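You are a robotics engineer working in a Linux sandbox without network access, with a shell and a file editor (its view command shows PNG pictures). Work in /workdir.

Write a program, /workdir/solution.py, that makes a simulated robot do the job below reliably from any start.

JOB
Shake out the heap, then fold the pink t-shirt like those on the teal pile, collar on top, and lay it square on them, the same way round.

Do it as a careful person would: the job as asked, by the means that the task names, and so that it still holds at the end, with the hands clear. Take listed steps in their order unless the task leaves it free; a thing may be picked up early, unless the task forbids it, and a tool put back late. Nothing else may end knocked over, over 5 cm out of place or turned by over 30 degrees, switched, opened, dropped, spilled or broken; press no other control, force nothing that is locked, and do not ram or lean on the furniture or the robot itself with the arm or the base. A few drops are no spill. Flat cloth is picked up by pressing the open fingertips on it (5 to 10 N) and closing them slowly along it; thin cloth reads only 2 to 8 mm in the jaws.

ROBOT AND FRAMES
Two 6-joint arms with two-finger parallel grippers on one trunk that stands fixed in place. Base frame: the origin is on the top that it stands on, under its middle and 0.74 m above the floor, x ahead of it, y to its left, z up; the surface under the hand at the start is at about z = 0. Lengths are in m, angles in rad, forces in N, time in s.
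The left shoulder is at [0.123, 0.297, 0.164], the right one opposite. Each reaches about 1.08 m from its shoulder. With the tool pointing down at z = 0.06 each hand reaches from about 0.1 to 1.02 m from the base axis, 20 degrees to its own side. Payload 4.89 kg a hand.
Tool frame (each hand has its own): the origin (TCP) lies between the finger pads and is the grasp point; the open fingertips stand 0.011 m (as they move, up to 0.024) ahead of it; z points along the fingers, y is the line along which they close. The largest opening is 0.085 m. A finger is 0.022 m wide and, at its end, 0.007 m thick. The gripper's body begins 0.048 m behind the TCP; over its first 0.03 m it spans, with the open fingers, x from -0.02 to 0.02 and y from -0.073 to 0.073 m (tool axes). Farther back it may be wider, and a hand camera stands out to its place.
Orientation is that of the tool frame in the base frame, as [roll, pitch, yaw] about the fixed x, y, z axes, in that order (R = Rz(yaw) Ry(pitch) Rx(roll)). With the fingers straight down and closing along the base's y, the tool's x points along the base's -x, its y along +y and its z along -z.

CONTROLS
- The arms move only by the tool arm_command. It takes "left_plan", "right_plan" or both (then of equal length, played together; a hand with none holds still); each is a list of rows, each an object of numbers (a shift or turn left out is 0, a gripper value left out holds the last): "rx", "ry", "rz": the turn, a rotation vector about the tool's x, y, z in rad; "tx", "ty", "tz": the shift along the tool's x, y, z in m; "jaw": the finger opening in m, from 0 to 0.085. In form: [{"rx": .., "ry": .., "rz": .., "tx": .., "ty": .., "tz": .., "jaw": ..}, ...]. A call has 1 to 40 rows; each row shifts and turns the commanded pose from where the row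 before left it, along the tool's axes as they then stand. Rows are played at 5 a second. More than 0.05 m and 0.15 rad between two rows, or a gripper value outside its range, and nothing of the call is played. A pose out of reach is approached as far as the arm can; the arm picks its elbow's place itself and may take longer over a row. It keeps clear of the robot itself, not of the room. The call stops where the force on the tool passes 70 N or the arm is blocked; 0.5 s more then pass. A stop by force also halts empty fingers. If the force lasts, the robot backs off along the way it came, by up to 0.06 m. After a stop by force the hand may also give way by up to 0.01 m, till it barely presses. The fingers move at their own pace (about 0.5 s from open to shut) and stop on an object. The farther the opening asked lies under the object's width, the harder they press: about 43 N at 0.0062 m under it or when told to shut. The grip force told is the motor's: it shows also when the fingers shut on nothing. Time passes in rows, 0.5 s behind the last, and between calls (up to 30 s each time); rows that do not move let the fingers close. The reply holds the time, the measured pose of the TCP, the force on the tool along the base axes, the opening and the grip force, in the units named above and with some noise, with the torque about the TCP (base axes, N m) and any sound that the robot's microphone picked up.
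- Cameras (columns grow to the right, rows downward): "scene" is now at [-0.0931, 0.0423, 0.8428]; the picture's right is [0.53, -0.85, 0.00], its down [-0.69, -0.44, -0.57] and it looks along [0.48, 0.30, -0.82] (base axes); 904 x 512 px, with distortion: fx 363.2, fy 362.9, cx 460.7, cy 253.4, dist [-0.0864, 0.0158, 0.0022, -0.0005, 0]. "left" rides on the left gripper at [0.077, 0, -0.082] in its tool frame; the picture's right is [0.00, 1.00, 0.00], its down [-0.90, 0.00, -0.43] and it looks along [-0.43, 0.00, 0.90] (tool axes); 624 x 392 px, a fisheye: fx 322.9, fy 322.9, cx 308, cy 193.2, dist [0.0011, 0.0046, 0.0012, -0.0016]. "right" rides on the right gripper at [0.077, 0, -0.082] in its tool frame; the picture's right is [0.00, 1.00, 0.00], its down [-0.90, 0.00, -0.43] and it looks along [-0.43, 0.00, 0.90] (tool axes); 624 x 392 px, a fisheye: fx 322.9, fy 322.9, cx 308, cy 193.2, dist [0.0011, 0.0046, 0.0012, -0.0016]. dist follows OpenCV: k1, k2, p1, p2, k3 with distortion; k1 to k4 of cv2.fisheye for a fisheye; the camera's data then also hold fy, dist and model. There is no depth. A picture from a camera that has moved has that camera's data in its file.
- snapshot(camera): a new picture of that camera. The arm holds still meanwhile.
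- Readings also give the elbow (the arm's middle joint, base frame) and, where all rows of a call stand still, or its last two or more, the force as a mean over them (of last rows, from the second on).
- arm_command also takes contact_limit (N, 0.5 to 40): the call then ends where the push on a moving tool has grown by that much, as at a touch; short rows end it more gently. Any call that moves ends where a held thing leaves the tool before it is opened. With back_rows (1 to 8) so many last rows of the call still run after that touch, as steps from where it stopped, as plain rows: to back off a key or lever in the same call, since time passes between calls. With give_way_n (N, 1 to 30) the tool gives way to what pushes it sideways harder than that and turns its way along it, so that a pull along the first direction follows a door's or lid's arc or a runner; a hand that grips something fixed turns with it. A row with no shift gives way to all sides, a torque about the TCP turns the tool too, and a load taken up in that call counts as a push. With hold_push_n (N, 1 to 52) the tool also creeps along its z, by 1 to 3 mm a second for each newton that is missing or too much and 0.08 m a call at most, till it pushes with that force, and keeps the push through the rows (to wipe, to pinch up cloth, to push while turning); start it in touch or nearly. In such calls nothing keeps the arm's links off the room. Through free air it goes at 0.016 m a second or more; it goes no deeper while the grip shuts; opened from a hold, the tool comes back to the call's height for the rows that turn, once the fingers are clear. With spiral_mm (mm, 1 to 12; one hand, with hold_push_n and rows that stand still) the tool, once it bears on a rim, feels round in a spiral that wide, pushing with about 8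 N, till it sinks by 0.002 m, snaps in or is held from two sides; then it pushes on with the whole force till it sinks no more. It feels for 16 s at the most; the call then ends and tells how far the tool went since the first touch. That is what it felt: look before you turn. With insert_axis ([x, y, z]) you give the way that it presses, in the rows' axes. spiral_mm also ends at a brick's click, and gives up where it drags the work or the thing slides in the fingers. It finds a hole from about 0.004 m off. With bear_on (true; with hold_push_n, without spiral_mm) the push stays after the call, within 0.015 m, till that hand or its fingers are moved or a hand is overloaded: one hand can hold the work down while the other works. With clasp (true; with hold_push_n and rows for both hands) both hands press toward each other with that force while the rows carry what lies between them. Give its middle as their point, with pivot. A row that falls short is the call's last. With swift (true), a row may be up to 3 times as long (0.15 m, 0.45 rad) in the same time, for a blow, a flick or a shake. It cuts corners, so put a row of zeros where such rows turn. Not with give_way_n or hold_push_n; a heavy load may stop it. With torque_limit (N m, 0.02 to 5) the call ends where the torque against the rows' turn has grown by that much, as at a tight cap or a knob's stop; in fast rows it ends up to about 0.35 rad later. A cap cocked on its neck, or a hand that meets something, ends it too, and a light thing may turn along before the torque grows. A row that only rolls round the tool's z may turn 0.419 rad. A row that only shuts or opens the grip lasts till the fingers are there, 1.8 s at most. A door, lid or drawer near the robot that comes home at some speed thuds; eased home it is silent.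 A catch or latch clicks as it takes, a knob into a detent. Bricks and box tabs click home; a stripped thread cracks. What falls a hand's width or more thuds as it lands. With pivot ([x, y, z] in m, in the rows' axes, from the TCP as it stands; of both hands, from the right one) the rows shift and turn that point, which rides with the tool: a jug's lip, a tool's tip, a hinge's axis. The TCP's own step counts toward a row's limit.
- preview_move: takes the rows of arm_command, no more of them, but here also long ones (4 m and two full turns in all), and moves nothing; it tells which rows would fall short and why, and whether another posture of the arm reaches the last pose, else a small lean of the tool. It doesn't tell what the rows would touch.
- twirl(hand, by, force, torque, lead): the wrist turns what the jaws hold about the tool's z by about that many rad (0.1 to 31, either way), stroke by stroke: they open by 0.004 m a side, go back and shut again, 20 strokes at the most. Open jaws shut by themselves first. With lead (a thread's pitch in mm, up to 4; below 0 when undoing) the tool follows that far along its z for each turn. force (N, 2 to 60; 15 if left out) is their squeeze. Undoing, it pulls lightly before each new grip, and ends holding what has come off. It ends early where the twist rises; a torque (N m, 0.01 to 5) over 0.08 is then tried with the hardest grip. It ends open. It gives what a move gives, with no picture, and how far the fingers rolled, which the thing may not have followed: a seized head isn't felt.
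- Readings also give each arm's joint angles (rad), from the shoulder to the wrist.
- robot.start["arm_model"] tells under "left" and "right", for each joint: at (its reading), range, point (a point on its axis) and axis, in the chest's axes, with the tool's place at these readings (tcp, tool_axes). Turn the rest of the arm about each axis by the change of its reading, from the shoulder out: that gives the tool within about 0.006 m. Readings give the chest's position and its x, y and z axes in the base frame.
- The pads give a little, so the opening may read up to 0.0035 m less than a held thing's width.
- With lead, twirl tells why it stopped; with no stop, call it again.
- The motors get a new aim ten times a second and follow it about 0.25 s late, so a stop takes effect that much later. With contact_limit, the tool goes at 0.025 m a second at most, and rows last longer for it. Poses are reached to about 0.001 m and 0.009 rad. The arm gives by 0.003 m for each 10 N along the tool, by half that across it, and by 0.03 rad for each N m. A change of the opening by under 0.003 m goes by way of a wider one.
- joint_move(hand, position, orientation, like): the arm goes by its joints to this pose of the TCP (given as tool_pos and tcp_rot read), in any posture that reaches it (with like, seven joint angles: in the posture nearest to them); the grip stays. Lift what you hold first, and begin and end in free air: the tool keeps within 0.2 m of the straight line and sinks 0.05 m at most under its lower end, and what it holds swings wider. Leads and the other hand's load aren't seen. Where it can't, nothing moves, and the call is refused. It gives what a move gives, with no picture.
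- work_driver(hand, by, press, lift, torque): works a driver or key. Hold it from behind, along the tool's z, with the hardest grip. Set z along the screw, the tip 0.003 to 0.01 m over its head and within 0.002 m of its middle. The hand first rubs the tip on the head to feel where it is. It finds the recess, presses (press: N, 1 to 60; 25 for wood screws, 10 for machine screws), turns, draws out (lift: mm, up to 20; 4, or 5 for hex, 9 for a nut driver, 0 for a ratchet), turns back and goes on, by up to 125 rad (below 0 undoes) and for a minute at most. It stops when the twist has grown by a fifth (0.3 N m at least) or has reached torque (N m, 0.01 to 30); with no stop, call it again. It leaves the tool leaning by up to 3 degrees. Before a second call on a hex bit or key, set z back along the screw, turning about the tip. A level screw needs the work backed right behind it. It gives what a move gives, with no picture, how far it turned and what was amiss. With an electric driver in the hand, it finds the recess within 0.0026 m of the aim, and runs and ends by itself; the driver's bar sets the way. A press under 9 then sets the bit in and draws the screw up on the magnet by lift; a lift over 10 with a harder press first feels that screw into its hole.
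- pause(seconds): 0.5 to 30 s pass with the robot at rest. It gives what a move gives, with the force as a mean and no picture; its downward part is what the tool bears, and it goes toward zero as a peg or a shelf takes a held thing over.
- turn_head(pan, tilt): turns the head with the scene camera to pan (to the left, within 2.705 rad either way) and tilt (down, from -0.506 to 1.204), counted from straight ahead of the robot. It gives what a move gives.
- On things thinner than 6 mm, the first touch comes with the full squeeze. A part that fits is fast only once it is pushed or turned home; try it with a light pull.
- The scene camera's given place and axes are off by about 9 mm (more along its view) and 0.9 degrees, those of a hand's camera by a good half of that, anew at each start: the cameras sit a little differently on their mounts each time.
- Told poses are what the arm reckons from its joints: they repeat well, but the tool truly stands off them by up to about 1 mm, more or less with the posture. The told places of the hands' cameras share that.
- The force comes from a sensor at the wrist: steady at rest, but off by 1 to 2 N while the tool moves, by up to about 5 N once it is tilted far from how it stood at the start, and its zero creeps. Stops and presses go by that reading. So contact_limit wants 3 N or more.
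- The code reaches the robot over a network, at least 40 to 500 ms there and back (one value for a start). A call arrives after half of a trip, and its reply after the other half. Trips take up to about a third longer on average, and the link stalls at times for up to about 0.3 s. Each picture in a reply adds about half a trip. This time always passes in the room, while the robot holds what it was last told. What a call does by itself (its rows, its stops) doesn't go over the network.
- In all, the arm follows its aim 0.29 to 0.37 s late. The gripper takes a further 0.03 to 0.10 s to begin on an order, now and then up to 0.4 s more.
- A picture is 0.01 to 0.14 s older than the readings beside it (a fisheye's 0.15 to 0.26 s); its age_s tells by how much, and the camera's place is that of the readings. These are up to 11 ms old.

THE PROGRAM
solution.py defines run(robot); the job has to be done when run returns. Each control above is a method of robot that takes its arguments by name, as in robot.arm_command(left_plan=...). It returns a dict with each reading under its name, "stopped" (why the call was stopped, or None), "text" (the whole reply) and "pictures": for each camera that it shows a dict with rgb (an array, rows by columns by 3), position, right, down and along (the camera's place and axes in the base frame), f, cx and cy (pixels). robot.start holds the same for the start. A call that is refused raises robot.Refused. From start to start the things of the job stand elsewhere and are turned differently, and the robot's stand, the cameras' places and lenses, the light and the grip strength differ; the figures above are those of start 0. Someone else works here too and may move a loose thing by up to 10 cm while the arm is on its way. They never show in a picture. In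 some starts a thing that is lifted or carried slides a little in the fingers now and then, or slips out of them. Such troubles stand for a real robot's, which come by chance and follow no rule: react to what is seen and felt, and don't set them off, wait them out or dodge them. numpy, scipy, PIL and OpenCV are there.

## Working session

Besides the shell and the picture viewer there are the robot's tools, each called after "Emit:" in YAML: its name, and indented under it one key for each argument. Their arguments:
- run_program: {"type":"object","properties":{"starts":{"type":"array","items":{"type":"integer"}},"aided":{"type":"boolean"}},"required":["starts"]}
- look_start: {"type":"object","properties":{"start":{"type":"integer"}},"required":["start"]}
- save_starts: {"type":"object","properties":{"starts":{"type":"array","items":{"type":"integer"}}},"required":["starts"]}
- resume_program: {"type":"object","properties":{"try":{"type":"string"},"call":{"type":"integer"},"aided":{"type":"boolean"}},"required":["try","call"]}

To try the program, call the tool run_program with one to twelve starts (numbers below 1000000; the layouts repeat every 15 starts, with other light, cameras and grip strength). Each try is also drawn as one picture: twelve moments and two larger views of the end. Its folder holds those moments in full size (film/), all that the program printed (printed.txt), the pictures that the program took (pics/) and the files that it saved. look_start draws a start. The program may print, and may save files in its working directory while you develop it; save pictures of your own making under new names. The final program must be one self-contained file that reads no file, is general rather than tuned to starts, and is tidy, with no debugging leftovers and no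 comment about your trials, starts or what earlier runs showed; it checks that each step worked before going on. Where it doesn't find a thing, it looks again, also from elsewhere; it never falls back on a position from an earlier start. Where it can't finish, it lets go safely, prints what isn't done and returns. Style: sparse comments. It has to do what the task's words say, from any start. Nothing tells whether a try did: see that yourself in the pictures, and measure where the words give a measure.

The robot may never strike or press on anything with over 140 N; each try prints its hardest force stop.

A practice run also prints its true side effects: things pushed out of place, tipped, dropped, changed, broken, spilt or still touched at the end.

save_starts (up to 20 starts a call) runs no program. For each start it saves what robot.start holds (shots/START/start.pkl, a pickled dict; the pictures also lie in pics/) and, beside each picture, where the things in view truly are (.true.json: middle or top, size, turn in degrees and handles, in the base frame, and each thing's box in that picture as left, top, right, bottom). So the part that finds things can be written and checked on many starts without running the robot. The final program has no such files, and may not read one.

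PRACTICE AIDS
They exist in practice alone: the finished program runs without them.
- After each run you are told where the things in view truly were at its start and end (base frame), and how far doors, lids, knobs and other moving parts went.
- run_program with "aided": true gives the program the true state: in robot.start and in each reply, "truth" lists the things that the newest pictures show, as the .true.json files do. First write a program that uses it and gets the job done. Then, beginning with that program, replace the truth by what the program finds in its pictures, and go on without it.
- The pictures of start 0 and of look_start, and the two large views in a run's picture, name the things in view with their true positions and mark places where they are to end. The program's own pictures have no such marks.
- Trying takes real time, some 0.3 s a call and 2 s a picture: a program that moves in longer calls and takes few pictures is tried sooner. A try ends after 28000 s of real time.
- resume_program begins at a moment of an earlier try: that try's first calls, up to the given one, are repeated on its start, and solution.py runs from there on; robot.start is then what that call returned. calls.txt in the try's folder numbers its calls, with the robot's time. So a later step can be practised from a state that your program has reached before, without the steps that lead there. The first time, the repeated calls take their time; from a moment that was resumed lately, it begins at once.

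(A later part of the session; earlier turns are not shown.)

```bash
cd /workdir/dev; cat src/p2_plan.py src/p5_hands.py
```

```text
# ---------------------------------------------------------------- planning

# The camera post as balls (x, y, z, radius).
POST = np.array([[0, 0, 0.04, 0.055], [0.02, 0, 0.1, 0.035], [-0.07, 0, 0.1, 0.04], [-0.16, 0, 0.84, 0.11]]
                + [[-0.16 * t, 0, 0.1 + 0.7 * t, 0.028] for t in np.linspace(0, 1, 12)])

# How firmly each number of a hand's state is held to its aim.
FREE = np.array([0.3, 0.3, 0.5, 0.02, 0.05, 0.05])
LOOSE = np.array([2, 2, 2, 0.1, 0.1, 0.1])
CARRY = np.array([1, 1, 10, 0.1, 0.1, 0.1])
TRACK = np.array([100, 100, 100, 0.2, 0.15, 0.15])
NEAR = np.array([100, 100, 100, 0.5, 0.2, 0.3])
LAND = np.array([100, 100, 100, 0.6, 0.4, 0.4])
CORNER = np.array([100, 100, 100, 0.3, 0.3, 30])
CREASE = np.array([100, 100, 100, 1.5, 0.3, 30])
FIXED = np.full(6, 100.0)

Knot = namedtuple("Knot", "aim firm span floor hang sight")


def knot(aim, firm, span=0.0, floor=-1.0, hang=0.0, sight=(0, 0, 0, 0)):
    """An aim for both hands. They stay span apart and above floor, cloth of length hang dangles from them,
    and sight is (x, y, radius, hand): the circle that the arms are to leave in view of that hand's camera."""
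    return Knot(np.array(aim, float), firm + np.zeros((2, 6)), span, floor + np.zeros(2), hang + np.zeros(2),
                np.array(sight, float))


def stacked(knots):
    return Knot(*map(np.array, zip(*knots)))


class Route:
    """A chain of knots. After planning, states holds what the hands are to do at each of them.
    Without a firmness, the first knot is where the hands are now."""

    def __init__(self, start, firm=None, **limits):
        self.given = firm is None
        self.knots = [knot(start, FIXED if self.given else firm, **limits)]
        self.states, self.cost, self.strain = None, np.inf, np.inf
        self.marks = {"start": 0}

    def to(self, aim, firm, way=None, mark=None, **limits):
        last, aim = self.knots[-1].aim, np.array(aim, float)
        change = aim - last
        count = int(max(np.linalg.norm(change[:, :3], axis=1).max() / 0.085, abs(change[:, 3:]).max() / 0.4)) + 1
        self.knots += [knot(last + change * k / count, firm if way is None else way, **limits) for k in range(1, count)]
        self.knots.append(knot(aim, firm, **limits))
        self.marks[mark] = len(self.knots) - 1
        return self

    def split(self, k):
        """Adds a knot halfway between knot k and the next."""
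        a, b = self.knots[k:k + 2]
        self.knots.insert(k + 1, Knot((a.aim + b.aim) / 2, *map(np.minimum, a[1:], b[1:])))
        self.states = np.insert(self.states, k + 1, self.states[k:k + 2].mean(0), 0)
        self.marks = {mark: n + int(n > k) for mark, n in self.marks.items()}

    def after(self, lead):
        """Puts a planned route that ends where this one starts in front of it."""
        steps = len(lead.states) - 1
        self.marks = {mark: k + steps for mark, k in self.marks.items()} | {"start": 0, "hover": steps}
        self.states, self.cost = np.concatenate([lead.states[:-1], self.states]), self.cost + lead.cost

    @property
    def end(self):
        return self.knots[-1].aim.copy()


class Planner:
    """Bends routes, as far as their firmness allows, till the arms clear each other and the room."""
    SMOOTH = np.array([1, 1, 1, 0.15, 0.3, 0.3])
    WEIGHT, ALLOWED, COMFORT = 30, 0.008, 0.04

    def __init__(self, arms, table):
        self.arms, self.table = arms, table
        self.random = np.random.default_rng(0)

    def rules(self, states, knots):
        """By how many metres each rule is broken: first those where room to spare is welcome, then the others.
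        States are (..., knot, hand, 6)."""
        r, limb, wide, exact, bodies = Arm.RADII, np.arange(len(Arm.RADII)) < Arm.WRIST, [], [], []
        for i, arm in enumerate(self.arms):
            joints, beyond, balls = arm.solve(states[..., i, :])
            bodies.append(balls)
            height, tip = balls[..., 2], states[..., i, :3]
            overhang = 0.04 + 0.3 * np.maximum(height - r - 0.2, 0) + 3 * np.maximum(height - r - 0.5, 0)
            overhang[..., :Arm.ELBOW] = 1
            room = np.where(self.table.walls, -0.03 - 0.025 * limb[:, None], overhang[..., None])
            cloth = tip[..., None, :] - UP * (knots.hang[:, i, None] * np.linspace(0.1, 1, 5))[..., None]
            cloth_room = np.where(knots.hang[:, i, None] > 0, 0.02, -1) + np.zeros(5)
            sight = knots.sight[:, 2:3] * ((knots.sight[:, 3:] != i) | (np.arange(len(r)) < Arm.ELBOW))
            aside = np.linalg.norm(balls[..., :2] - knots.sight[:, None, :2], axis=-1) - r
            wide += [0.2 * np.maximum(joints - arm.limits[:, 1], arm.limits[:, 0] - joints), beyond,
                     0.03 - gaps(balls[..., Arm.KNUCKLE:, :], r[Arm.KNUCKLE:], balls[..., :9, :], r[:9]).min(-1),
                     0.015 - gaps(balls, r, POST[:, :3], POST[:, 3]).min(-1)[..., Arm.ROOT:],
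                     (self.table.past(balls) + r[:, None] - room).max(-1)[..., Arm.ROOT:]]
            exact += [0.01 - gaps(balls[..., Arm.HAND:, :], r[Arm.HAND:], balls[..., 12:18, :], r[12:18]).min(-1),
                      np.delete(r + 0.025 - height, Arm.FINGERS, -1)[..., Arm.ROOT:],
                      (knots.floor[:, i] - tip[..., 2])[..., None],
                      -gaps(cloth, cloth_room, balls[..., :9, :], r[:9]).min(-1),
                      (0.1 * (sight > 0) * (sight * (1.1 - height / 0.7) - aside))[..., 3:]]
        between = 0.02 - gaps(bodies[0], r, bodies[1], r)
        upper = 0.015 * (np.arange(Arm.WRIST) < Arm.ELBOW)
        wide += [between[..., limb, :].max(-1) + upper, between[..., limb].max(-2) + upper]
        exact.append(between[..., Arm.WRIST:, Arm.WRIST:].max(-1))
        apart = states[..., 0, :3] - states[..., 1, :3]
        off_span = np.stack([np.linalg.norm(apart, axis=-1) - knots.span, apart[..., 2]], -1)
        exact = [np.maximum(np.concatenate(exact, -1), 0), (knots.span > 0)[:, None] * off_span]
        return np.concatenate(wide, -1), np.concatenate(exact, -1)

    def strain(self, states, knots=None):
        """The worst broken rule at each state."""
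        wide, exact = self.rules(states, knots or stacked([knot(state, FIXED) for state in states]))
        return np.maximum(wide.max(-1), abs(exact).max(-1))

    def relax(self, knots, chained, rounds, start=None):
        """Damped Gauss-Newton on all knots; unless chained, each is solved by itself."""
        knots = stacked(knots)
        count, aim, firm = len(knots.aim), knots.aim.reshape(-1, 12), knots.firm.reshape(-1, 12) ** 2
        smooth = np.tile(self.SMOOTH, 2) ** 2 * chained
        links = np.diff(np.eye(count if chained else 1), axis=0)
        links = links.T @ links
        probes = np.vstack([np.zeros(12), 1e-4 * np.eye(12)])[:, None]

        def residuals(x):
            wide, exact = self.rules(x.reshape(x.shape[:-1] + (2, 6)), knots)
            wide = self.WEIGHT * np.maximum(wide, 0) + np.maximum(wide + self.COMFORT, 0)
            return np.concatenate([wide, self.WEIGHT * exact], -1)

        def costs(x):
            each = (residuals(x) ** 2).sum(-1) + (firm * (x - aim) ** 2).sum(-1)
            each[..., 1:] += (smooth * np.diff(x, axis=-2) ** 2).sum(-1)
            return each

        x = aim.copy() if start is None else start.reshape(-1, 12)
        shares = np.array([1, 0.5, 0.2, 0.06, 0])[:, None, None]
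        for _ in range(rounds):
            values = residuals(x + probes)
            slopes = np.moveaxis((values[1:] - values[0]) / 1e-4, 0, 1)
            blocks = slopes @ slopes.transpose(0, 2, 1) + (firm + 0.01)[:, None] * np.eye(12)
            pull = (slopes @ values[0][..., None])[..., 0] + firm * (x - aim)
            if chained:
                matrix = linalg.block_diag(*blocks) + np.kron(links, np.diag(smooth))
                step = np.linalg.solve(matrix, (pull + links @ x * smooth).ravel()).reshape(-1, 12)
            else:
                step = np.linalg.solve(blocks, pull[..., None])[..., 0]
            size = abs(step * np.tile([3, 3, 3, 1, 1, 1], 2)).max(None if chained else 1, keepdims=True)
            tries = x - shares * step / np.maximum(size / 0.5, 1)
            each = costs(tries)
            best = np.full(count, each.sum(1).argmin()) if chained else each.argmin(0)
            x, cost = tries[best, np.arange(count)], each[best, np.arange(count)]
            if each[-1].sum() - cost.sum() < 1e-3 * cost.sum():
                break
        return x.reshape(-1, 2, 6), cost

    def judge(self, groups):
        """A quick cost for each group of separate knots."""
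        knots = [k for group in groups for k in group]
        cost = np.concatenate([self.relax(knots[k:k + 200], False, 10)[1] for k in range(0, len(knots), 200)])
        return np.add.reduceat(cost, np.cumsum([0] + [len(group) for group in groups[:-1]]))

    def settle(self, route):
        """Relaxes a route, with more knots where the way between two breaks a rule. Returns each knot's strain."""
        for last in (False, False, False, True):
            states, cost = self.relax(route.knots, True, 40, route.states)
            route.states, route.cost = states, cost[int(route.given):].sum()
            strain = self.strain(states, stacked(route.knots))
            between = self.strain((states + np.concatenate([states[:1], states[:-1]])) / 2) - 0.004
            for values in (strain, between):
                values[:2] -= max(values[0], 0) * route.given
            if last or strain.max() > self.ALLOWED or between.max() < self.ALLOWED:
                return np.maximum(strain, between)
            for k in np.flatnonzero(between[1:] > self.ALLOWED / 2)[::-1]:
                route.split(k)

    def plan(self, route, retries=0):
        """Whether the route can be gone. Each retry begins from the best of many postures at the most strained knot."""
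        if not route.given:
            aims = stacked(route.knots).aim
            winding = [arm.winding(aims[:, i]) for i, arm in enumerate(self.arms)]
            for k in route.knots:
                k.aim[:, 3] -= winding
        route.states = stacked(route.knots).aim if route.states is None else route.states
        for left in range(retries, -1, -1):
            strain = self.settle(route)
            route.strain, worst, index = strain.max(), strain.argmax(), np.arange(len(strain))
            if route.strain < self.ALLOWED or not left:
                return route.strain < self.ALLOWED
            scatter = self.random.normal(0, [0, 0, 0, 0.35, 0.35, 0.35], (40, 2, 6))
            tries, costs = self.relax([route.knots[worst]] * 40, False, 15, route.knots[worst].aim + scatter)
            window = np.exp(-((index - worst) / 5) ** 2) * (index >= route.given)
            route.states = route.states + window[:, None, None] * (tries[costs.argmin()] - route.states[worst])


# ---------------------------------------------------------------- moving

class Hands:
    """The robot with its latest readings."""

    def __init__(self, robot):
        self.robot, self.reading = robot, dict(robot.start)
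        self.arms = [Arm(robot.start["arm_model"][side], np.array(robot.start["chest position"])) for side in SIDES]
        self.bases = np.array([arm.base[:2] for arm in self.arms])

    def call(self, control, **arguments):
        try:
            reply = getattr(self.robot, control)(**arguments)
        except self.robot.Refused as refusal:
            raise Trouble(f"{control} was refused: {refusal}")
        self.reading.update(reply)
        return reply

    def unwound(self, states):
        states = np.array(states, float)
        states[:, 3] -= [arm.winding(state) for arm, state in zip(self.arms, states)]
        return states

    @property
    def state(self):
        states = []
        for side in SIDES:
            axes = Rotation.from_euler("xyz", self.reading[side + "_tcp_rot"]).as_matrix()
            angles = Rotation.from_matrix(axes * [-1, 1, -1]).as_euler("ZYX") * [1, -1, 1]
            states.append(np.r_[self.reading[side + "_tool_pos"] + TIP * axes[:, 2], angles])
        return self.unwound(states)

    @property
    def openings(self):
        return np.array([self.reading[side + "_finger_gap"] for side in SIDES])

    @property
    def holding(self):
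        return (self.openings > 0.0008) & (self.openings < 0.016)

    def balls(self):
        found = [POST]
        for arm, state, opening in zip(self.arms, self.state, self.openings):
            tcp, axes = tool_pose(state)
            found.append(np.delete(np.c_[arm.solve(state)[2], Arm.RADII], Arm.FINGERS, 0))
            found += [np.r_[tcp + axes @ [0, y * (opening / 2 + 0.005), z], 0.013]
                      for y in (-1, 1) for z in (0.006, -0.004, -0.014, -0.026)]
        return np.vstack(found)

    def picture(self, camera):
        return self.call("snapshot", camera=camera)["pictures"][camera]

    def rows(self, states):
        tcp, axes = tool_pose(np.array([self.state, *states]))
        back = np.swapaxes(axes[:-1], -1, -2)
        shifts = (back @ np.diff(tcp, axis=0)[..., None])[..., 0]
        turns = Rotation.from_matrix((back @ axes[1:]).reshape(-1, 3, 3)).as_rotvec().reshape(-1, 2, 3)
        return [[dict(zip(("tx", "ty", "tz", "rx", "ry", "rz"), map(float, row))) for row in rows]
                for rows in np.swapaxes(np.dstack([shifts, turns]), 0, 1)]

    def within_reach(self, states):
        left, right = self.rows(states[np.unique(np.linspace(1, len(states) - 1, 40).round().astype(int))])
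        left[0]["jaw"] = right[0]["jaw"] = 0.03
        try:
            return "short" not in self.robot.preview_move(left_plan=left, right_plan=right)["text"]
        except self.robot.Refused:
            return True

    def move(self, states, jaws=(None, None), step=0.04, **options):
        """Goes through these states; returns True if it ended early at a touch that was asked for."""
        last, fine = self.state, []
        for state in states:
            turn = abs(state - last)[:, 3:].sum(1).max()
            count = int(max((np.linalg.norm((state - last)[:, :3], axis=1).max() + TIP * turn) / step, turn / 0.14)) + 1
            fine += [last + (state - last) * (k + 1) / count for k in range(count)]
            last = state
        for k in range(0, len(fine), 40):
            plans = self.rows(fine[k:k + 40])
            for plan, jaw in zip(plans, jaws):
                if jaw is not None:
                    plan[0]["jaw"] = jaw
            reply = self.call("arm_command", left_plan=plans[0], right_plan=plans[1], **options)
            if reply["stopped"] and "contact_limit" in options:
                return True
            if reply["stopped"] or np.linalg.norm((self.state - fine[k:k + 40][-1])[:, :3], axis=1).max() > 0.02:
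                raise Trouble(f"a move ended early: {reply['stopped'] or 'out of reach'}")
        return False

    def command(self, used, rows, **options):
        return self.call("arm_command", **{side + "_plan": rows for side, u in zip(SIDES, used) if u}, **options)

    def open(self, used, opening):
        self.command(used, [{"jaw": opening}])

    def pinch(self, used, opening, deep):
        """Presses the open fingertips on the cloth and closes them along it; a deep pinch gathers every layer."""
        jaws = np.r_[np.linspace(opening, 0, 9 if deep else 5)[1:], 0, 0]
        closing = [{"jaw": float(jaw), "rz": 0.012 * (-1) ** k} for k, jaw in enumerate(jaws)]
        self.command(used, [{"jaw": opening}] * (2 + deep) + closing, hold_push_n=10 if deep else 7)
```

```bash
cd /workdir/dev; sed -n 1,420p src/p6_job.py
```

```text
# ---------------------------------------------------------------- the job

BOTH = np.array([True, True])
FLIPS = np.pi * np.array([(0, 0), (0, 1), (1, 0), (1, 1)])
TOUCH, HOVER = 0.012, 0.13
HEM_SPAN = 2 * HALF_WIDTH - 0.04
INSET, LEAN = 0.047, 0.025


def line_of(points):
    """The heading from the left hand's point to the right hand's, counted so that the arms don't cross on the way."""
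    return wrap(heading(points[1, :2] - points[0, :2]) + np.pi / 2) - np.pi / 2


def span_of(points):
    return np.linalg.norm(points[1, :2] - points[0, :2])


def moved(aim, shift=(0, 0), z=None):
    aim = aim.copy()
    aim[:, :2] += shift
    aim[:, 2] = aim[:, 2] if z is None else z
    return aim


def firmness(used, firm):
    return np.where(np.array(used)[:, None], firm, FREE)


class Job:
    def __init__(self, robot):
        self.hands = Hands(robot)
        self.table = self.planner = self.pile = self.spots = self.spot = None
        self.shirt_at = None
        self.laid, self.released = None, np.full((2, 2), np.inf)
        self.folded, self.heading = [], None
        self.failures = self.lifts = self.hem_lifts = self.stackings = 0

    # -- looking

    def panorama(self, pans=(2.0, 1.0, 0.0, -1.0, -2.0)):
        pictures = []
        for pan in pans:
            self.hands.call("turn_head", pan=pan, tilt=1.1)
            pictures.append(self.hands.picture("scene"))
        return pictures

    def survey(self):
        pictures = self.panorama()
        self.table = Table([View(p, self.hands.balls(), (0, 0), 1.2, 0.008, 0) for p in pictures])
        self.planner = Planner(self.hands.arms, self.table)
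        self.shirt_at = self.glimpse(pictures + [self.hands.robot.start["pictures"][side] for side in SIDES], View.pink)
        self.find_pile(self.glimpse(pictures, View.teal))
        self.hands.call("turn_head", pan=float(heading(place(self.table.pose, self.table.extent.mean(1)) - POST[3, :2])), tilt=1.0)

    def glimpse(self, pictures, colour):
        """Roughly where the largest patch of a colour lies on the table."""
        views = [View(p, self.hands.balls(), (0.1, 0), 1.0, 0.008, 0.03) for p in pictures]
        on_table = self.table.past(views[0].xy).max(-1) < (0.05 if colour is View.pink else -0.04)
        patches = [Patch.find(view, colour(view) & on_table, 0.002) for view in views]
        return max((p for p in patches if p), key=lambda p: p.area).centre if any(patches) else None

    def search_points(self):
        points = place(self.table.pose, box(*(self.table.extent + [0.2, -0.2]), 3))
        return sorted(points, key=lambda p: np.linalg.norm(p - [0.4, 0]))

    def resting(self):
        """Places for an idle hand: where it is, or drawn in toward its base."""
        now = self.hands.state
        now[:, 2], now[:, 4:] = np.maximum(now[:, 2], 0.25), 0
        swings = np.array([-0.5, 0.3, 1.0, 1.6])[:, None] * [1, -1]
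        return [now] + [self.hands.unwound(np.c_[self.hands.bases + 0.34 * toward(s), [0.4, 0.4], s, np.zeros((2, 2))])
                        for s in swings]

    def look(self, target, radius, height, z, turn=0.0):
        """A view of a place from straight above, by whichever hand gets there more easily."""
        rests, options = self.resting(), []
        for i, base in enumerate(self.hands.bases):
            used, out = np.arange(2) == i, heading(target - base)
            firm, sight = firmness(used, np.array([4, 4, 4, 0.3, 1.5, 1.5])), (*target, radius, i)
            for yaw, slant in [(out + turn + k * np.pi / 3, 0) for k in range(-2, 3)] + [(out, 0.35)]:
                eye = np.array([0, 0, 0, yaw, slant - 0.25, 0])
                axes = tool_pose(eye)[1]
                eye[:3] = np.r_[target - height * np.tan(slant) * toward(yaw), height] + axes @ [-0.077, 0, 0.082 + TIP]
                for rest in rests:
                    aim = self.hands.unwound(np.where(used[:, None], eye, rest))
                    extra = 0.004 * ((aim - rests[0]) ** 2 @ [10, 10, 10, 1, 0, 0]).sum() + 0.3 * slant
                    options.append((extra, i, knot(aim, firm, floor=0.2, sight=sight)))
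        costs = self.planner.judge([[k] for _, _, k in options]) + [extra for extra, _, _ in options]

        best = (options[n] for n in np.argsort(costs)[:16])
        routes = ((i, Route(k.aim, k.firm, floor=0.2, sight=k.sight)) for _, i, k in best)
        i, route = self.choose(routes, "look from above", wanted=1)
        self.hands.move(route.states[1:], jaws=np.where(np.arange(2) == i, 0.085, None), step=0.045)
        return View(self.hands.picture(SIDES[i]), self.hands.balls(), target, radius + 0.14, z=z)

    def find(self, name, guess, colour, radius, height, z, **areas):
        """The whole outline of a thing; where it isn't seen whole, looks again, also from elsewhere."""
        targets, best, tries = [] if guess is None else [guess], None, 0
        others = iter(self.search_points())
        while tries < 3:
            target = targets.pop() if targets else next(others, None)
            if target is None:
                break
            try:
                view = self.look(target, radius, height, z, 0.5 * tries)
            except Trouble:
                continue
            patch = Patch.find(view, colour(view) & (self.table.past(view.xy).max(-1) < (0.08 if colour is View.pink else 0)), **areas)
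            if patch:
                if patch.cut < 0.06 and np.linalg.norm(patch.centre - target) < 0.5 * radius:
                    return patch
                best, tries = min(best or patch, patch, key=lambda p: p.cut), tries + 1
                targets.append(patch.centre)
        if not best:
            raise Trouble(f"the {name} wasn't found")
        return best

    def find_pile(self, guess):
        pose, misfit = pile_pose(self.find("pile", guess, View.teal, 0.16, 0.5, PILE_TOP, least=0.015, most=0.08))
        if self.pile is None or misfit < 0.004:
            self.pile = pose

    def find_shirt(self):
        cloth = self.find("shirt", self.shirt_at, View.pink, 0.26, 0.6, 0.006)
        self.shirt_at = cloth.centre
        return cloth

    def still_there(self, cloth, used):
        """From just above it: whether the cloth lies as it was seen."""
        inside = ndimage.binary_erosion(cloth.plain & cloth.mask, iterations=int(0.022 / cloth.view.step))
        for side, state in itertools.compress(zip(SIDES, self.hands.state), used):
            view = View(self.hands.picture(side), self.hands.balls(), state, 0.1, 0.003)
            wood = view.seen & (abs(view.hue - 36) < 14) & (view.saturation > 0.2) & (view.value > 0.2)
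            gone, come = wood & (cloth.view.at(inside, view.xy) > 0.5), view.pink() & (cloth.outside(view.xy) > 0.05)
            if gone.sum() + come.sum() > 0.06 * view.seen.sum():
                return False
        return True

    # -- room to work

    def off_pile(self, points):
        return (abs(local(self.pile, points) + [0.108, 0]) - [0.115, 0.095]).max(-1)

    def crowding(self, points):
        """How far the worst of these points on the table intrudes on an edge, the pile or the robot."""
        feet = np.vstack([self.hands.bases, [0, 0]])
        robot = 0.13 - np.linalg.norm(points[..., None, :] - feet, axis=-1).min(-1)
        return np.maximum(np.max([self.table.past(points).max(-1) + 0.025, 0.025 - self.off_pile(points), robot], 0), 0).max(-1)

    def roomy(self, shape, each):
        """For every heading, the few best poses for a shape on the table, each with a cost."""
        centres = place(self.table.pose, box(*self.table.extent, 40))
        awkward = ((np.linalg.norm(centres[:, None] - self.hands.bases, axis=-1) - 0.5) ** 2).sum(1)
        for turn in self.table.pose[2] + np.arange(0, 2 * np.pi, np.pi / 8):
            points = place(np.array([0, 0, turn]), shape)
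            origins = centres - points.mean(0)
            costs = (15 * self.crowding(origins[:, None] + points)) ** 2
            order = costs + awkward + 0.3 * (centres[:, 0] < 0.15)
            for _ in range(each):
                k = order.argmin()
                order[np.linalg.norm(centres - centres[k], axis=1) < 0.06] = np.inf
                yield costs[k], np.r_[origins[k], turn]

    def grip(self, points, z, closing, flips=None):
        """Both hands upright at two points, closing along a heading, their cameras on the given or easier side."""
        aim = np.c_[points, z + np.zeros(2), closing + np.pi / 2 + np.zeros(2), np.zeros((2, 2))]
        aim[:, 3] += np.pi * (np.cos(aim[:, 3] - heading(points - self.hands.bases)) < 0) if flips is None else flips
        return self.hands.unwound(aim)

    def side_points(self, pose, side):
        return place(pose, [(-0.05, side * FOLD_LINE), (0.055 - LENGTH, side * (FOLD_LINE - 0.005))])

    def folding_costs(self, poses):
        sides = [[knot(self.grip(self.side_points(pose, side)[::order], TOUCH, pose[2] + np.pi / 2), CREASE)]
                 for pose in poses for side in (1, -1) for order in (1, -1)]
        left = (FOLD_LINE + 0.005 - INSET) * np.sign(np.cos(self.pile[2]))
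        halves = []
        for pose in poses:
            points = place(pose, [(-HALF_LINE, left), (-HALF_LINE, -left)])
            aim = self.grip(points, TOUCH, pose[2])
            aim[:, 3] = heading(points[::-1] - points)
            halves.append([knot(aim, CREASE), knot(moved(aim, 0.2 * toward(pose[2]), 0.28), TRACK)])
        return self.planner.judge(sides).reshape(-1, 2, 2).min(2).sum(1) + self.planner.judge(halves)

    def find_spots(self):
        """Poses in which the spread shirt has room and can be folded."""
        spots = sorted(self.roomy(np.vstack([SHIRT, box((-LENGTH, -0.03), (-0.15, 0.15))]), 3), key=lambda s: s[0])[:30]
        costs = self.folding_costs([pose for _, pose in spots]) + [cost for cost, _ in spots]
        self.spots = [(costs[k], spots[k][1]) for k in np.argsort(costs) if costs[k] < costs.min() + 1.0]

    # -- routes

    def transit(self, goal):
        """A route for the empty hands to a goal: straight, or else by way of their resting places."""
        now, rests = self.hands.state, self.resting()[2:4]
        detours = [[]] + [[rest] for rest in rests]
        detours += [[np.where(idle, rest, now), np.where(idle, rest, goal)] for rest in rests for idle in np.eye(2)[..., None]]
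        for detour in detours:
            route = Route(now)
            for via in detour:
                route.to(via, FREE, floor=HOVER)
            if self.planner.plan(route.to(goal, FIXED, FREE, floor=HOVER - 0.01)):
                yield route

    def complete(self, route):
        """Adds the way to a planned route's start; False if the arms can't go all of it."""
        if route.given:
            return self.hands.within_reach(route.states)
        for lead in itertools.islice(self.transit(route.states[0]), 2):
            if self.hands.within_reach(np.concatenate([lead.states[:-1], route.states])):
                route.after(lead)
                return True
        return False

    def choose(self, routes, purpose, wanted=2):
        """The cheapest of the first few routes that can be planned, with what came along with it."""
        for retries in (0, 3):
            found, failed = [], []
            for note, route in routes:
                good = self.planner.plan(route, retries) and self.complete(route)
                (found if good else failed).append((note, route))
                if len(found) == wanted:
                    break
            if found:
                return min(found, key=lambda f: f[1].cost)
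            routes = sorted(failed, key=lambda f: f[1].strain)[:4]
        raise NoWay(f"the arms have no way to {purpose}")

    def follow(self, route, start, end, used=(False, False), **options):
        """Plays the part of a route between two marks and checks that the used hands still hold the cloth."""
        touched = self.hands.move(route.states[route.marks[start] + 1:route.marks[end] + 1], **options)
        if not self.hands.holding[np.array(used)].all():
            raise Trouble("the cloth slipped out of the fingers")
        return touched

    def onward(self, route, used, aim, firm, way=None, **limits):
        """Extends a route for the used hands; an idle one stays out of the way."""
        route.to(np.where(used[:, None], aim, route.end), firmness(used, firm), firmness(used, firm if way is None else way),
                 floor=np.where(used, 0, 0.2), **limits)

    def approach(self, aim, used, firm):
        rest = self.resting()[0]
        hover = np.where(used[:, None], moved(aim, z=np.maximum(aim[:, 2] + 0.08, HOVER)), rest)
        route = Route(hover, firmness(used, NEAR), floor=np.where(used, 0, 0.2))
        self.onward(route, used, moved(aim, z=aim[:, 2] + 0.03), firm, NEAR)
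        self.onward(route, used, aim, firm, mark="pinch")
        return route

    def take(self, route, used, cloth, opening, least=0.001, deep=False):
        """Goes to the route's pinch and gets at least so much cloth into each used hand."""
        self.follow(route, "start", "hover", jaws=np.where(used, opening, 0.03), step=0.045)
        if not self.still_there(cloth, used):
            raise Moved("the shirt was moved")
        self.follow(route, "hover", "pinch", step=0.03)
        self.laid = None
        self.hands.pinch(used, opening, deep)
        for wider in (0.008, 0.016):
            poor = used & (self.hands.openings < least)
            if poor.any():
                self.hands.open(poor, opening + wider)
                self.hands.pinch(poor, opening + wider, True)
        if (used & ~self.hands.holding).any():
            raise Trouble("the fingers caught no cloth")

    def swing(self, route, used, points, z, hang, mark=None):
        """Carries what hangs from the hands to new points, turning the hands along with the line between them."""
        first = route.end
        if not used.all():
            aim = moved(first, points - first[:, :2], z)
            aim[:, 3] += wrap(heading(points - self.hands.bases) - heading(first[:, :2] - self.hands.bases))
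            return self.onward(route, used, aim, TRACK, CARRY, hang=hang * used, mark=mark)
        turn, spans = line_of(points) - line_of(first), (span_of(first), span_of(points))
        count = int(abs(turn) / 0.35) + 1
        for share in np.arange(1, count + 1) / count:
            span = np.interp(share, (0, 1), spans)
            aim = first.copy()
            aim[:, :2] = (first[:, :2] + share * (points - first[:, :2])).mean(0) + np.outer((-span / 2, span / 2), toward(line_of(first) + share * turn))
            aim[:, 2] += min(2 * share, 1) * (z - first[:, 2])
            aim[:, 3] += share * turn
            aim[:, 4:] *= 1 - share
            gained = span_of(route.end) - span
            route.to(aim, TRACK if share == 1 else CARRY, CARRY, mark, span=span + max(gained, 0) * (share < 1), hang=hang)

    # -- spreading

    def lay_points(self, lay, span):
        """Where the hands end up; a lay is (x, y, heading of the drag, side that the left hand is on)."""
        return place(lay, [(0, lay[3] * span / 2), (0, -lay[3] * span / 2)])

    def rank_lays(self, lays, used, span, depth, swap=False):
        """Lays (cost, lay), with the cost of the arms' poses at their start and end added."""
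        groups = []
        for _, lay in lays:
            points = self.lay_points(lay, span)
            aim = np.where(used[:, None], self.grip(points, 0.02, lay[2] + np.pi / 2), self.resting()[0])
            top = np.where(used[:, None], moved(aim, -depth * toward(lay[2]), depth + 0.04), aim)
            groups.append([knot(aim, firmness(used, NEAR)), knot(top, firmness(used, TRACK), hang=depth * used)])
            if swap:
                groups[-1].append(knot(self.grip(points[::-1], TOUCH, lay[2] + np.pi / 2), CORNER))
        costs = self.planner.judge(groups) + [cost for cost, _ in lays]
        return [(costs[k], lays[k][1]) for k in np.argsort(costs)]

    def free_lays(self, used, span, depth, swap=False):
        shape = box((-depth, 0.02), (-span / 2 - 0.04, span / 2 + 0.04))
        handy = place(self.spots[0][1], [-LENGTH / 2, 0])
        lays = [(cost / 3 + 3 * np.sum((place(pose, [-depth / 2, 0]) - handy) ** 2), np.r_[pose, side])
                for cost, pose in self.roomy(shape, 2) for side in (1, -1)[:used.sum()]]
        return self.rank_lays(sorted(lays, key=lambda l: l[0])[:48], used, span, depth, swap)

    def lay_down(self, route, used, lay, span, depth):
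        """Extends a route from the top of a lay: the cloth trails onto the table behind the hands."""
        top, ahead = route.end, toward(lay[2])
        self.onward(route, used, moved(top, (depth - 0.05) * ahead, 0.06), TRACK)
        self.onward(route, used, moved(top, depth * ahead, 0.018), NEAR, mark="down")
        self.onward(route, used, moved(top, (depth + 0.015) * ahead, HOVER + 0.02), LOOSE, mark="away")

    def lifting(self, aim, used, cloth, lay, span, depth):
        """A whole route: pinch, lift, carry to the start of a lay, stretch there and lay down."""
        route = self.approach(aim, used, CORNER)
        inward = unit(cloth.centre - aim[used, :2].mean(0))
        self.onward(route, used, moved(aim, 0.01 * inward, aim[:, 2] + 0.05), NEAR)
        self.onward(route, used, moved(aim, 0.07 * inward, 0.25), CARRY, span=span_of(aim) * used.all())
        self.to_top(route, used, lay, min(span, span_of(aim)) * used.all(), depth)
        if used.all():
            self.to_top(route, used, lay, span, depth, "stretched")
        self.lay_down(route, used, lay, span, depth)
        return route

    def to_top(self, route, used, lay, span, depth, mark="top"):
        self.swing(route, used, self.lay_points(lay, span) - depth * toward(lay[2]), depth + 0.04, depth, mark)

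    def stretch(self, longest):
        """Draws the hands apart till the cloth between them is taut, and eases off a little."""
        now = self.hands.state
        spread = np.outer((-0.5, 0.5), unit(now[1, :2] - now[0, :2]))
        for span in np.arange(longest, span_of(now), -0.03):
            route = Route(now)
            for between in np.linspace(span_of(now), span, 6)[1:]:
                route.to(moved(now, spread * (between - span_of(now))), CARRY * [3, 3, 1, 3, 3, 3], mark="wide", span=between)
            if self.planner.plan(route):
                if self.follow(route, "start", "wide", BOTH, contact_limit=3.0, step=0.01):
                    self.hands.move([moved(self.hands.state, -0.014 * spread)])
                break
        return span_of(self.hands.state)

    def shake(self, used, ahead):
        now = self.hands.state
        for size in (1.0, 0.5):
            jolts = [(0.05, 0.03), (-0.05, -0.05)] * 2 + [(0, 0)]
            states = [np.where(used[:, None], moved(now, size * a * ahead, now[:, 2] + size * z), now) for a, z in jolts]
            if self.planner.strain(np.array(states)).max() < 0.015:
                left, right = self.hands.rows(np.repeat(states, 2, axis=0))
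                self.hands.call("arm_command", left_plan=left, right_plan=right, swift=True)
                return

    def put_down(self, used, lays, span, depth):
        def routes():
            for _, lay in lays[:10]:
                route = Route(self.hands.state)
                self.to_top(route, used, lay, span, depth)
                self.lay_down(route, used, lay, span, depth)
                yield lay, route

        lay, route = self.choose(routes(), "lay the shirt down", wanted=1)
        self.follow(route, "start", "down", used)
        self.hands.open(used, 0.03)
        self.follow(route, "down", "away")
        self.laid, self.shirt_at = lay, place(lay, [-depth / 2, 0])
        self.released = self.lay_points(lay, span)

    def touch_height(self, points):
        return TOUCH + PILE_TOP * (self.off_pile(points) < 0.025)

    def near_lays(self, lays, points, span):
        """Lays in order of their cost with the turn from the line through these points added."""
        return sorted(((cost + 0.03 * (line_of(self.lay_points(lay, span)) - line_of(points)) ** 2, lay) for cost, lay in lays),
                      key=lambda l: l[0])

    def lift_two(self, cloth, points, span, depth, lays_for, exact=False):
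        """Takes the cloth by two points, shakes it out between the hands and lays it down."""
        picks = [(order, self.grip(points[::order], self.touch_height(points[::order]), heading(points[1] - points[0]), flips))
                 for order in (1, -1) for flips in FLIPS]
        costs = self.planner.judge([[knot(aim, CORNER)] for _, aim in picks])
        lays = {order: self.near_lays(lays_for(order), points[::order], span) for order in (1, -1)}
        options = sorted(((cost + more + 0.004 * (abs(aim[:, 3] - heading(aim[:, :2] - self.hands.bases)) ** 2).sum() + 0.05 * rank, order, aim, lay)
                          for cost, (order, aim) in zip(costs, picks) if cost < 0.6
                          for rank, (more, lay) in enumerate(lays[order][:4])), key=lambda o: o[0])
        (order, lay), route = self.choose((((order, lay), self.lifting(aim, BOTH, cloth, lay, span, depth))
                                           for _, order, aim, lay in options[:14]), "lift the shirt with both hands")
        self.take(route, BOTH, cloth, 0.035)
        self.follow(route, "pinch", "top", BOTH)
        span = min(self.stretch(span + 0.04 if exact else 0.5), 0.45)
        self.shake(BOTH, toward(lay[2]))
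        others = lays[order] if exact else self.near_lays(self.free_lays(BOTH, span, depth), self.hands.state, span)
        self.put_down(BOTH, [(0, lay)] * exact + others, span, depth)

    def lift_one(self, cloth, point):
        """Takes the cloth by one point, shakes it out and lays it down lengthwise."""
        points, depth, options = np.array([point, point]), 0.48, []
        for used in np.eye(2, dtype=bool):
            aims = [np.where(used[:, None], self.grip(points, self.touch_height(points), heading(point - cloth.centre) + np.pi / 2, flips),
                             self.resting()[0]) for flips in FLIPS[::3]]
            costs = self.planner.judge([[knot(aim, firmness(used, CORNER))] for aim in aims])
            if costs.min() < 0.6:
                lays = self.free_lays(used, 0, depth)[:4]
                options += [(cost + more, used, aim, lay) for cost, aim in zip(costs, aims) for more, lay in lays]
        (used, lay), route = self.choose((((used, lay), self.lifting(aim, used, cloth, lay, 0, depth))
                                          for _, used, aim, lay in sorted(options, key=lambda o: o[0])), "lift the shirt")
        self.take(route, used, cloth, 0.035)
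        self.follow(route, "pinch", "top", used)
        self.shake(used, toward(lay[2]))
        self.put_down(used, [(0, lay)], 0, depth)

    def lift_hem(self, cloth, pose, corners):
        """Takes the shirt by its hem and lays it front up where it can be folded, or on the way there."""
        points = np.array([cloth.inset(corner, 0.02) for corner in corners])
        front = 1 if shows_print(cloth, pose) else -1

        def final(order):
```

```bash
cd /workdir/dev; sed -n 420,620p src/p6_job.py
```

```text
        def final(order):
            lays = [(cost, np.r_[place(spot, [0.015 - LENGTH, 0]), spot[2] + np.pi, -front * order]) for cost, spot in self.spots]
            return [l for l in self.rank_lays(lays, BOTH, HEM_SPAN, LENGTH) if l[0] < self.spots[0][0] + 2]

        try:
            self.lift_two(cloth, points, HEM_SPAN, LENGTH, final, exact=True)
        except NoWay:
            lays = self.free_lays(BOTH, HEM_SPAN, LENGTH, swap=True)
            self.lift_two(cloth, points, HEM_SPAN, LENGTH, lambda order: lays, exact=True)

    def lift_corners(self, cloth, pose, misfit):
        """Takes the shirt by its sleeves where they show, else by far corners that weren't just held."""
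        corners, shares = cloth.corners()
        trailing = np.zeros(len(corners)) if self.laid is None else -local(self.laid, corners)[:, 0]
        just_held = np.linalg.norm(corners[:, None] - self.released, axis=-1).min(1) < 0.07
        luck = self.planner.random.uniform(0, 0.03 * min(self.lifts, 5), len(corners))

        def promise(pair):
            return span_of(corners[pair]) + trailing[pair].max() + (luck - 0.2 * shares)[pair].sum() - just_held[pair].all()

        pairs = sorted(map(list, itertools.combinations(range(len(corners)), 2)), key=promise, reverse=True)
        pairs = [cloth.nearest(place(pose, SLEEVES))] * int(misfit < 1.8) + [corners[pair] for pair in pairs[:2]]
        depth = 0.018 + 0.008 * (self.failures % 3)
        lays = self.free_lays(BOTH, 0.42, 0.38)
        for pair in pairs:
            with contextlib.suppress(NoWay):
                return self.lift_two(cloth, np.array([cloth.inset(p, depth) for p in pair]), 0.42, 0.38, lambda order: lays)
        for corner in corners[np.argsort(shares - trailing - luck)[:3]]:
            with contextlib.suppress(NoWay):
                return self.lift_one(cloth, cloth.inset(corner, depth))
        raise Trouble("the shirt is out of reach")

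    def find_hem(self, cloth, pose, misfit):
        """The shirt's pose and the corners of its hem, if that shows and lifting it promises to help."""
        doubled = cloth.outside(place(pose, HEM)).mean() > 0.02
        if misfit < 1 or (misfit < 1.6 and self.hem_lifts < (1 if doubled else 3)):
            return pose, cloth.nearest(place(pose, [(-LENGTH, HALF_WIDTH + 0.02), (-LENGTH, -HALF_WIDTH - 0.02)]))
        for off, pose, ends in hem_poses(cloth) * (self.hem_lifts == 0):
            if off < (0.018 if self.laid is not None and np.cos(pose[2] - self.laid[2]) > 0.6 else 0.011):
                return pose, ends

    def spread(self, cloth, pose, misfit):
        """One step toward a flat shirt."""
        hem = self.find_hem(cloth, pose, misfit)
        self.hem_lifts = self.hem_lifts + 1 if hem else 0
        with contextlib.suppress(NoWay):
            if hem:
                return self.lift_hem(cloth, *hem)
        self.lift_corners(cloth, pose, misfit)
        self.lifts += 1

    # -- folding

    def creasing(self, points, closing):
        """The ways to pinch a fold line at two points, easiest first."""
        aims = [self.grip(points[::order], TOUCH, closing, flips) for order in (1, -1) for flips in FLIPS]
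        costs = self.planner.judge([[knot(aim, CREASE)] for aim in aims])
        costs += [0.004 * ((aim[:, 3] - heading(aim[:, :2] - self.hands.bases)) ** 2).sum() for aim in aims]
        return [aims[k] for k in np.argsort(costs) if costs[k] < 1.5]

    def set_down(self, route, aim, out, z):
        """Extends a route: brings a held fold down to aim, then strokes it flat outward."""
        route.to(moved(aim, -0.06 * out, z + 0.04), LAND).to(moved(aim, z=z), LAND * [1, 1, 1, 2, 1, 2], mark="down")
        route.to(moved(aim, 0.03 * out, z + 0.004), NEAR).to(moved(aim, 0.04 * out, z + HOVER), LOOSE, mark="away")

    def allow_for_lean(self, route):
        """Cloth leaves leaning fingers aslant, so the last part of the route is shifted to make up for that."""
        if self.planner.plan(route):
            for k in range(route.marks["top"], len(route.knots)):
                fingers = tool_pose(route.states[min(k, route.marks["down"])])[1][:, :2, 2]
                route.knots[k].aim[:, :2] -= LEAN * fingers.mean(0)
        return route

    def let_go(self, route):
        self.hands.open(BOTH, 0.022)
        self.follow(route, "down", "away", step=0.02)

    def fold_side(self, cloth, pose, side):
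        """Lifts the fold line till the side hangs free, then lowers it outward so that the side goes under."""
        out = side * toward(pose[2] + np.pi / 2)

        def routes():
            for aim in self.creasing(self.side_points(pose, side), heading(out)):
                route = self.approach(aim, BOTH, CREASE).to(moved(aim, -0.01 * out, 0.05), NEAR)
                route.to(moved(aim, -0.15 * out, 0.165), TRACK, mark="top")
                self.set_down(route, moved(aim, -0.012 * out), out, 0.02)
                yield None, route

        route = self.choose(routes(), "fold a side")[1]
        self.take(route, BOTH, cloth, 0.045, least=0.0028, deep=True)
        self.folded, self.heading = self.folded + [side], pose[2]
        self.follow(route, "pinch", "down", BOTH, step=0.03)
        self.let_go(route)

    def stack(self, cloth, pose):
        """Lifts the strip by its middle, so that it hangs doubled, and trails it onto the pile."""
        (left,), (right,) = cloth.edges(pose, -HALF_LINE)
        across = np.array([left - INSET, right + INSET])
        points, ahead = place(pose, np.c_[[-HALF_LINE] * 2, across]), toward(pose[2])
        span, back = across[0] - across[1], -toward(self.pile[2])

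        def routes():
            for aim in self.creasing(points, pose[2]):
                side = np.sign(local(pose, aim[0, :2])[1] - across.mean())
                ends = place(self.pile, [(-0.191, side * span / 2), (-0.191, -side * span / 2)])
                route = self.approach(aim, BOTH, CREASE).to(moved(aim, 0.01 * ahead, 0.05), NEAR)
                route.to(moved(aim, 0.17 * ahead, 0.22), TRACK).to(moved(aim, 0.17 * ahead, 0.30), CARRY, span=span)
                self.swing(route, BOTH, ends - 0.25 * back, 0.29, 0.22, "top")
                end = moved(route.end, 0.25 * back)
                route.to(moved(end, -0.19 * back, 0.235), LAND, hang=0.17)
                self.set_down(route, end, back, PILE_TOP + 0.028)
                yield None, self.allow_for_lean(route)

        route = self.choose(routes(), "carry the shirt to the pile", wanted=4)[1]
        self.take(route, BOTH, cloth, 0.05, least=0.004, deep=True)
        self.folded = []
        self.follow(route, "pinch", "top", BOTH, step=0.03)
        self.follow(route, "top", "down", BOTH, step=0.025)
        self.shirt_at, self.stackings = place(self.pile, [-0.11, 0]), self.stackings + 1
        self.let_go(route)

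    def unstack(self, cloth):
        """Takes the shirt off the pile again by its shoulders."""
        pose = np.r_[cloth.centre, self.pile[2]]
        lays = self.free_lays(BOTH, 0.12, LENGTH)
        try:
            self.lift_two(cloth, place(pose, [(0.065, 0.06), (0.065, -0.06)]), 0.12, LENGTH, lambda order: lays, exact=True)
        except NoWay:
            self.lift_one(cloth, place(pose, (0.05, 0)))

    # -- all together

    def recover(self):
        """Lowers what the hands still hold, lets go and lifts them clear."""
        used = self.hands.holding
        if (self.hands.state[used, 2] > 0.2).any():
            span = span_of(self.hands.state) * used.all()
            try:
                return self.put_down(used, self.free_lays(used, span, 0.4), span, 0.4)
            except Trouble:
                pass
        self.hands.open(BOTH, 0.03)
        now = self.hands.state
        raised = moved(now, z=np.maximum(now[:, 2], HOVER + 0.03))
        route = Route(now).to(raised, LOOSE)
        self.hands.move(route.states[1:] if self.planner.plan(route) else [raised], contact_limit=15)

    def step(self):
        """Looks at the shirt and does what is next; returns True once it lies neatly on the pile."""
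        if self.stackings and self.off_pile(self.shirt_at) < -0.04:
            cloth = self.find("shirt", self.shirt_at, View.pink, 0.16, 0.5, PILE_TOP + 0.015)
            self.shirt_at = cloth.centre
            if untidiness(cloth, self.pile) < 1:
                return True
            if self.stackings == STACKINGS:
                raise Unfinished("the shirt lies on the pile, but not neatly")
            if self.off_pile(cloth.centre) < -0.04:
                return self.unstack(cloth)
        cloth = self.find_shirt()
        if self.folded:
            pose, misfit = shirt_pose(cloth, self.folded, self.heading + np.array([-0.5, 0, 0.5]))
        if not self.folded or misfit > 1.5:
            self.folded = []
            pose, misfit = shirt_pose(cloth)
        if len(self.folded) == 2:
            self.find_pile(place(self.pile, [-0.11, 0]))
            self.stack(cloth, pose)
        elif self.folded:
            self.fold_side(cloth, pose, -self.folded[0])
        elif misfit < 1 and shows_print(cloth, pose) and self.folding_costs([pose])[0] < self.spots[0][0] + 1.5:
            self.fold_side(cloth, pose, 1)
        else:
            self.spread(cloth, pose, misfit)
        return False

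    def work(self):
        self.survey()
        self.find_spots()
        for _ in range(STEPS):
            try:
                if self.step():
                    return
            except Trouble as trouble:
                print("Trying again:", trouble)
                self.failures += 1
                self.recover()
        raise Unfinished("the shirt doesn't lie neatly folded on the pile")


def run(robot):
    try:
        Job(robot).work()
        print("The shirt lies folded on the pile.")
    except (Trouble, Unfinished) as trouble:
        print("Not done:", trouble)
```

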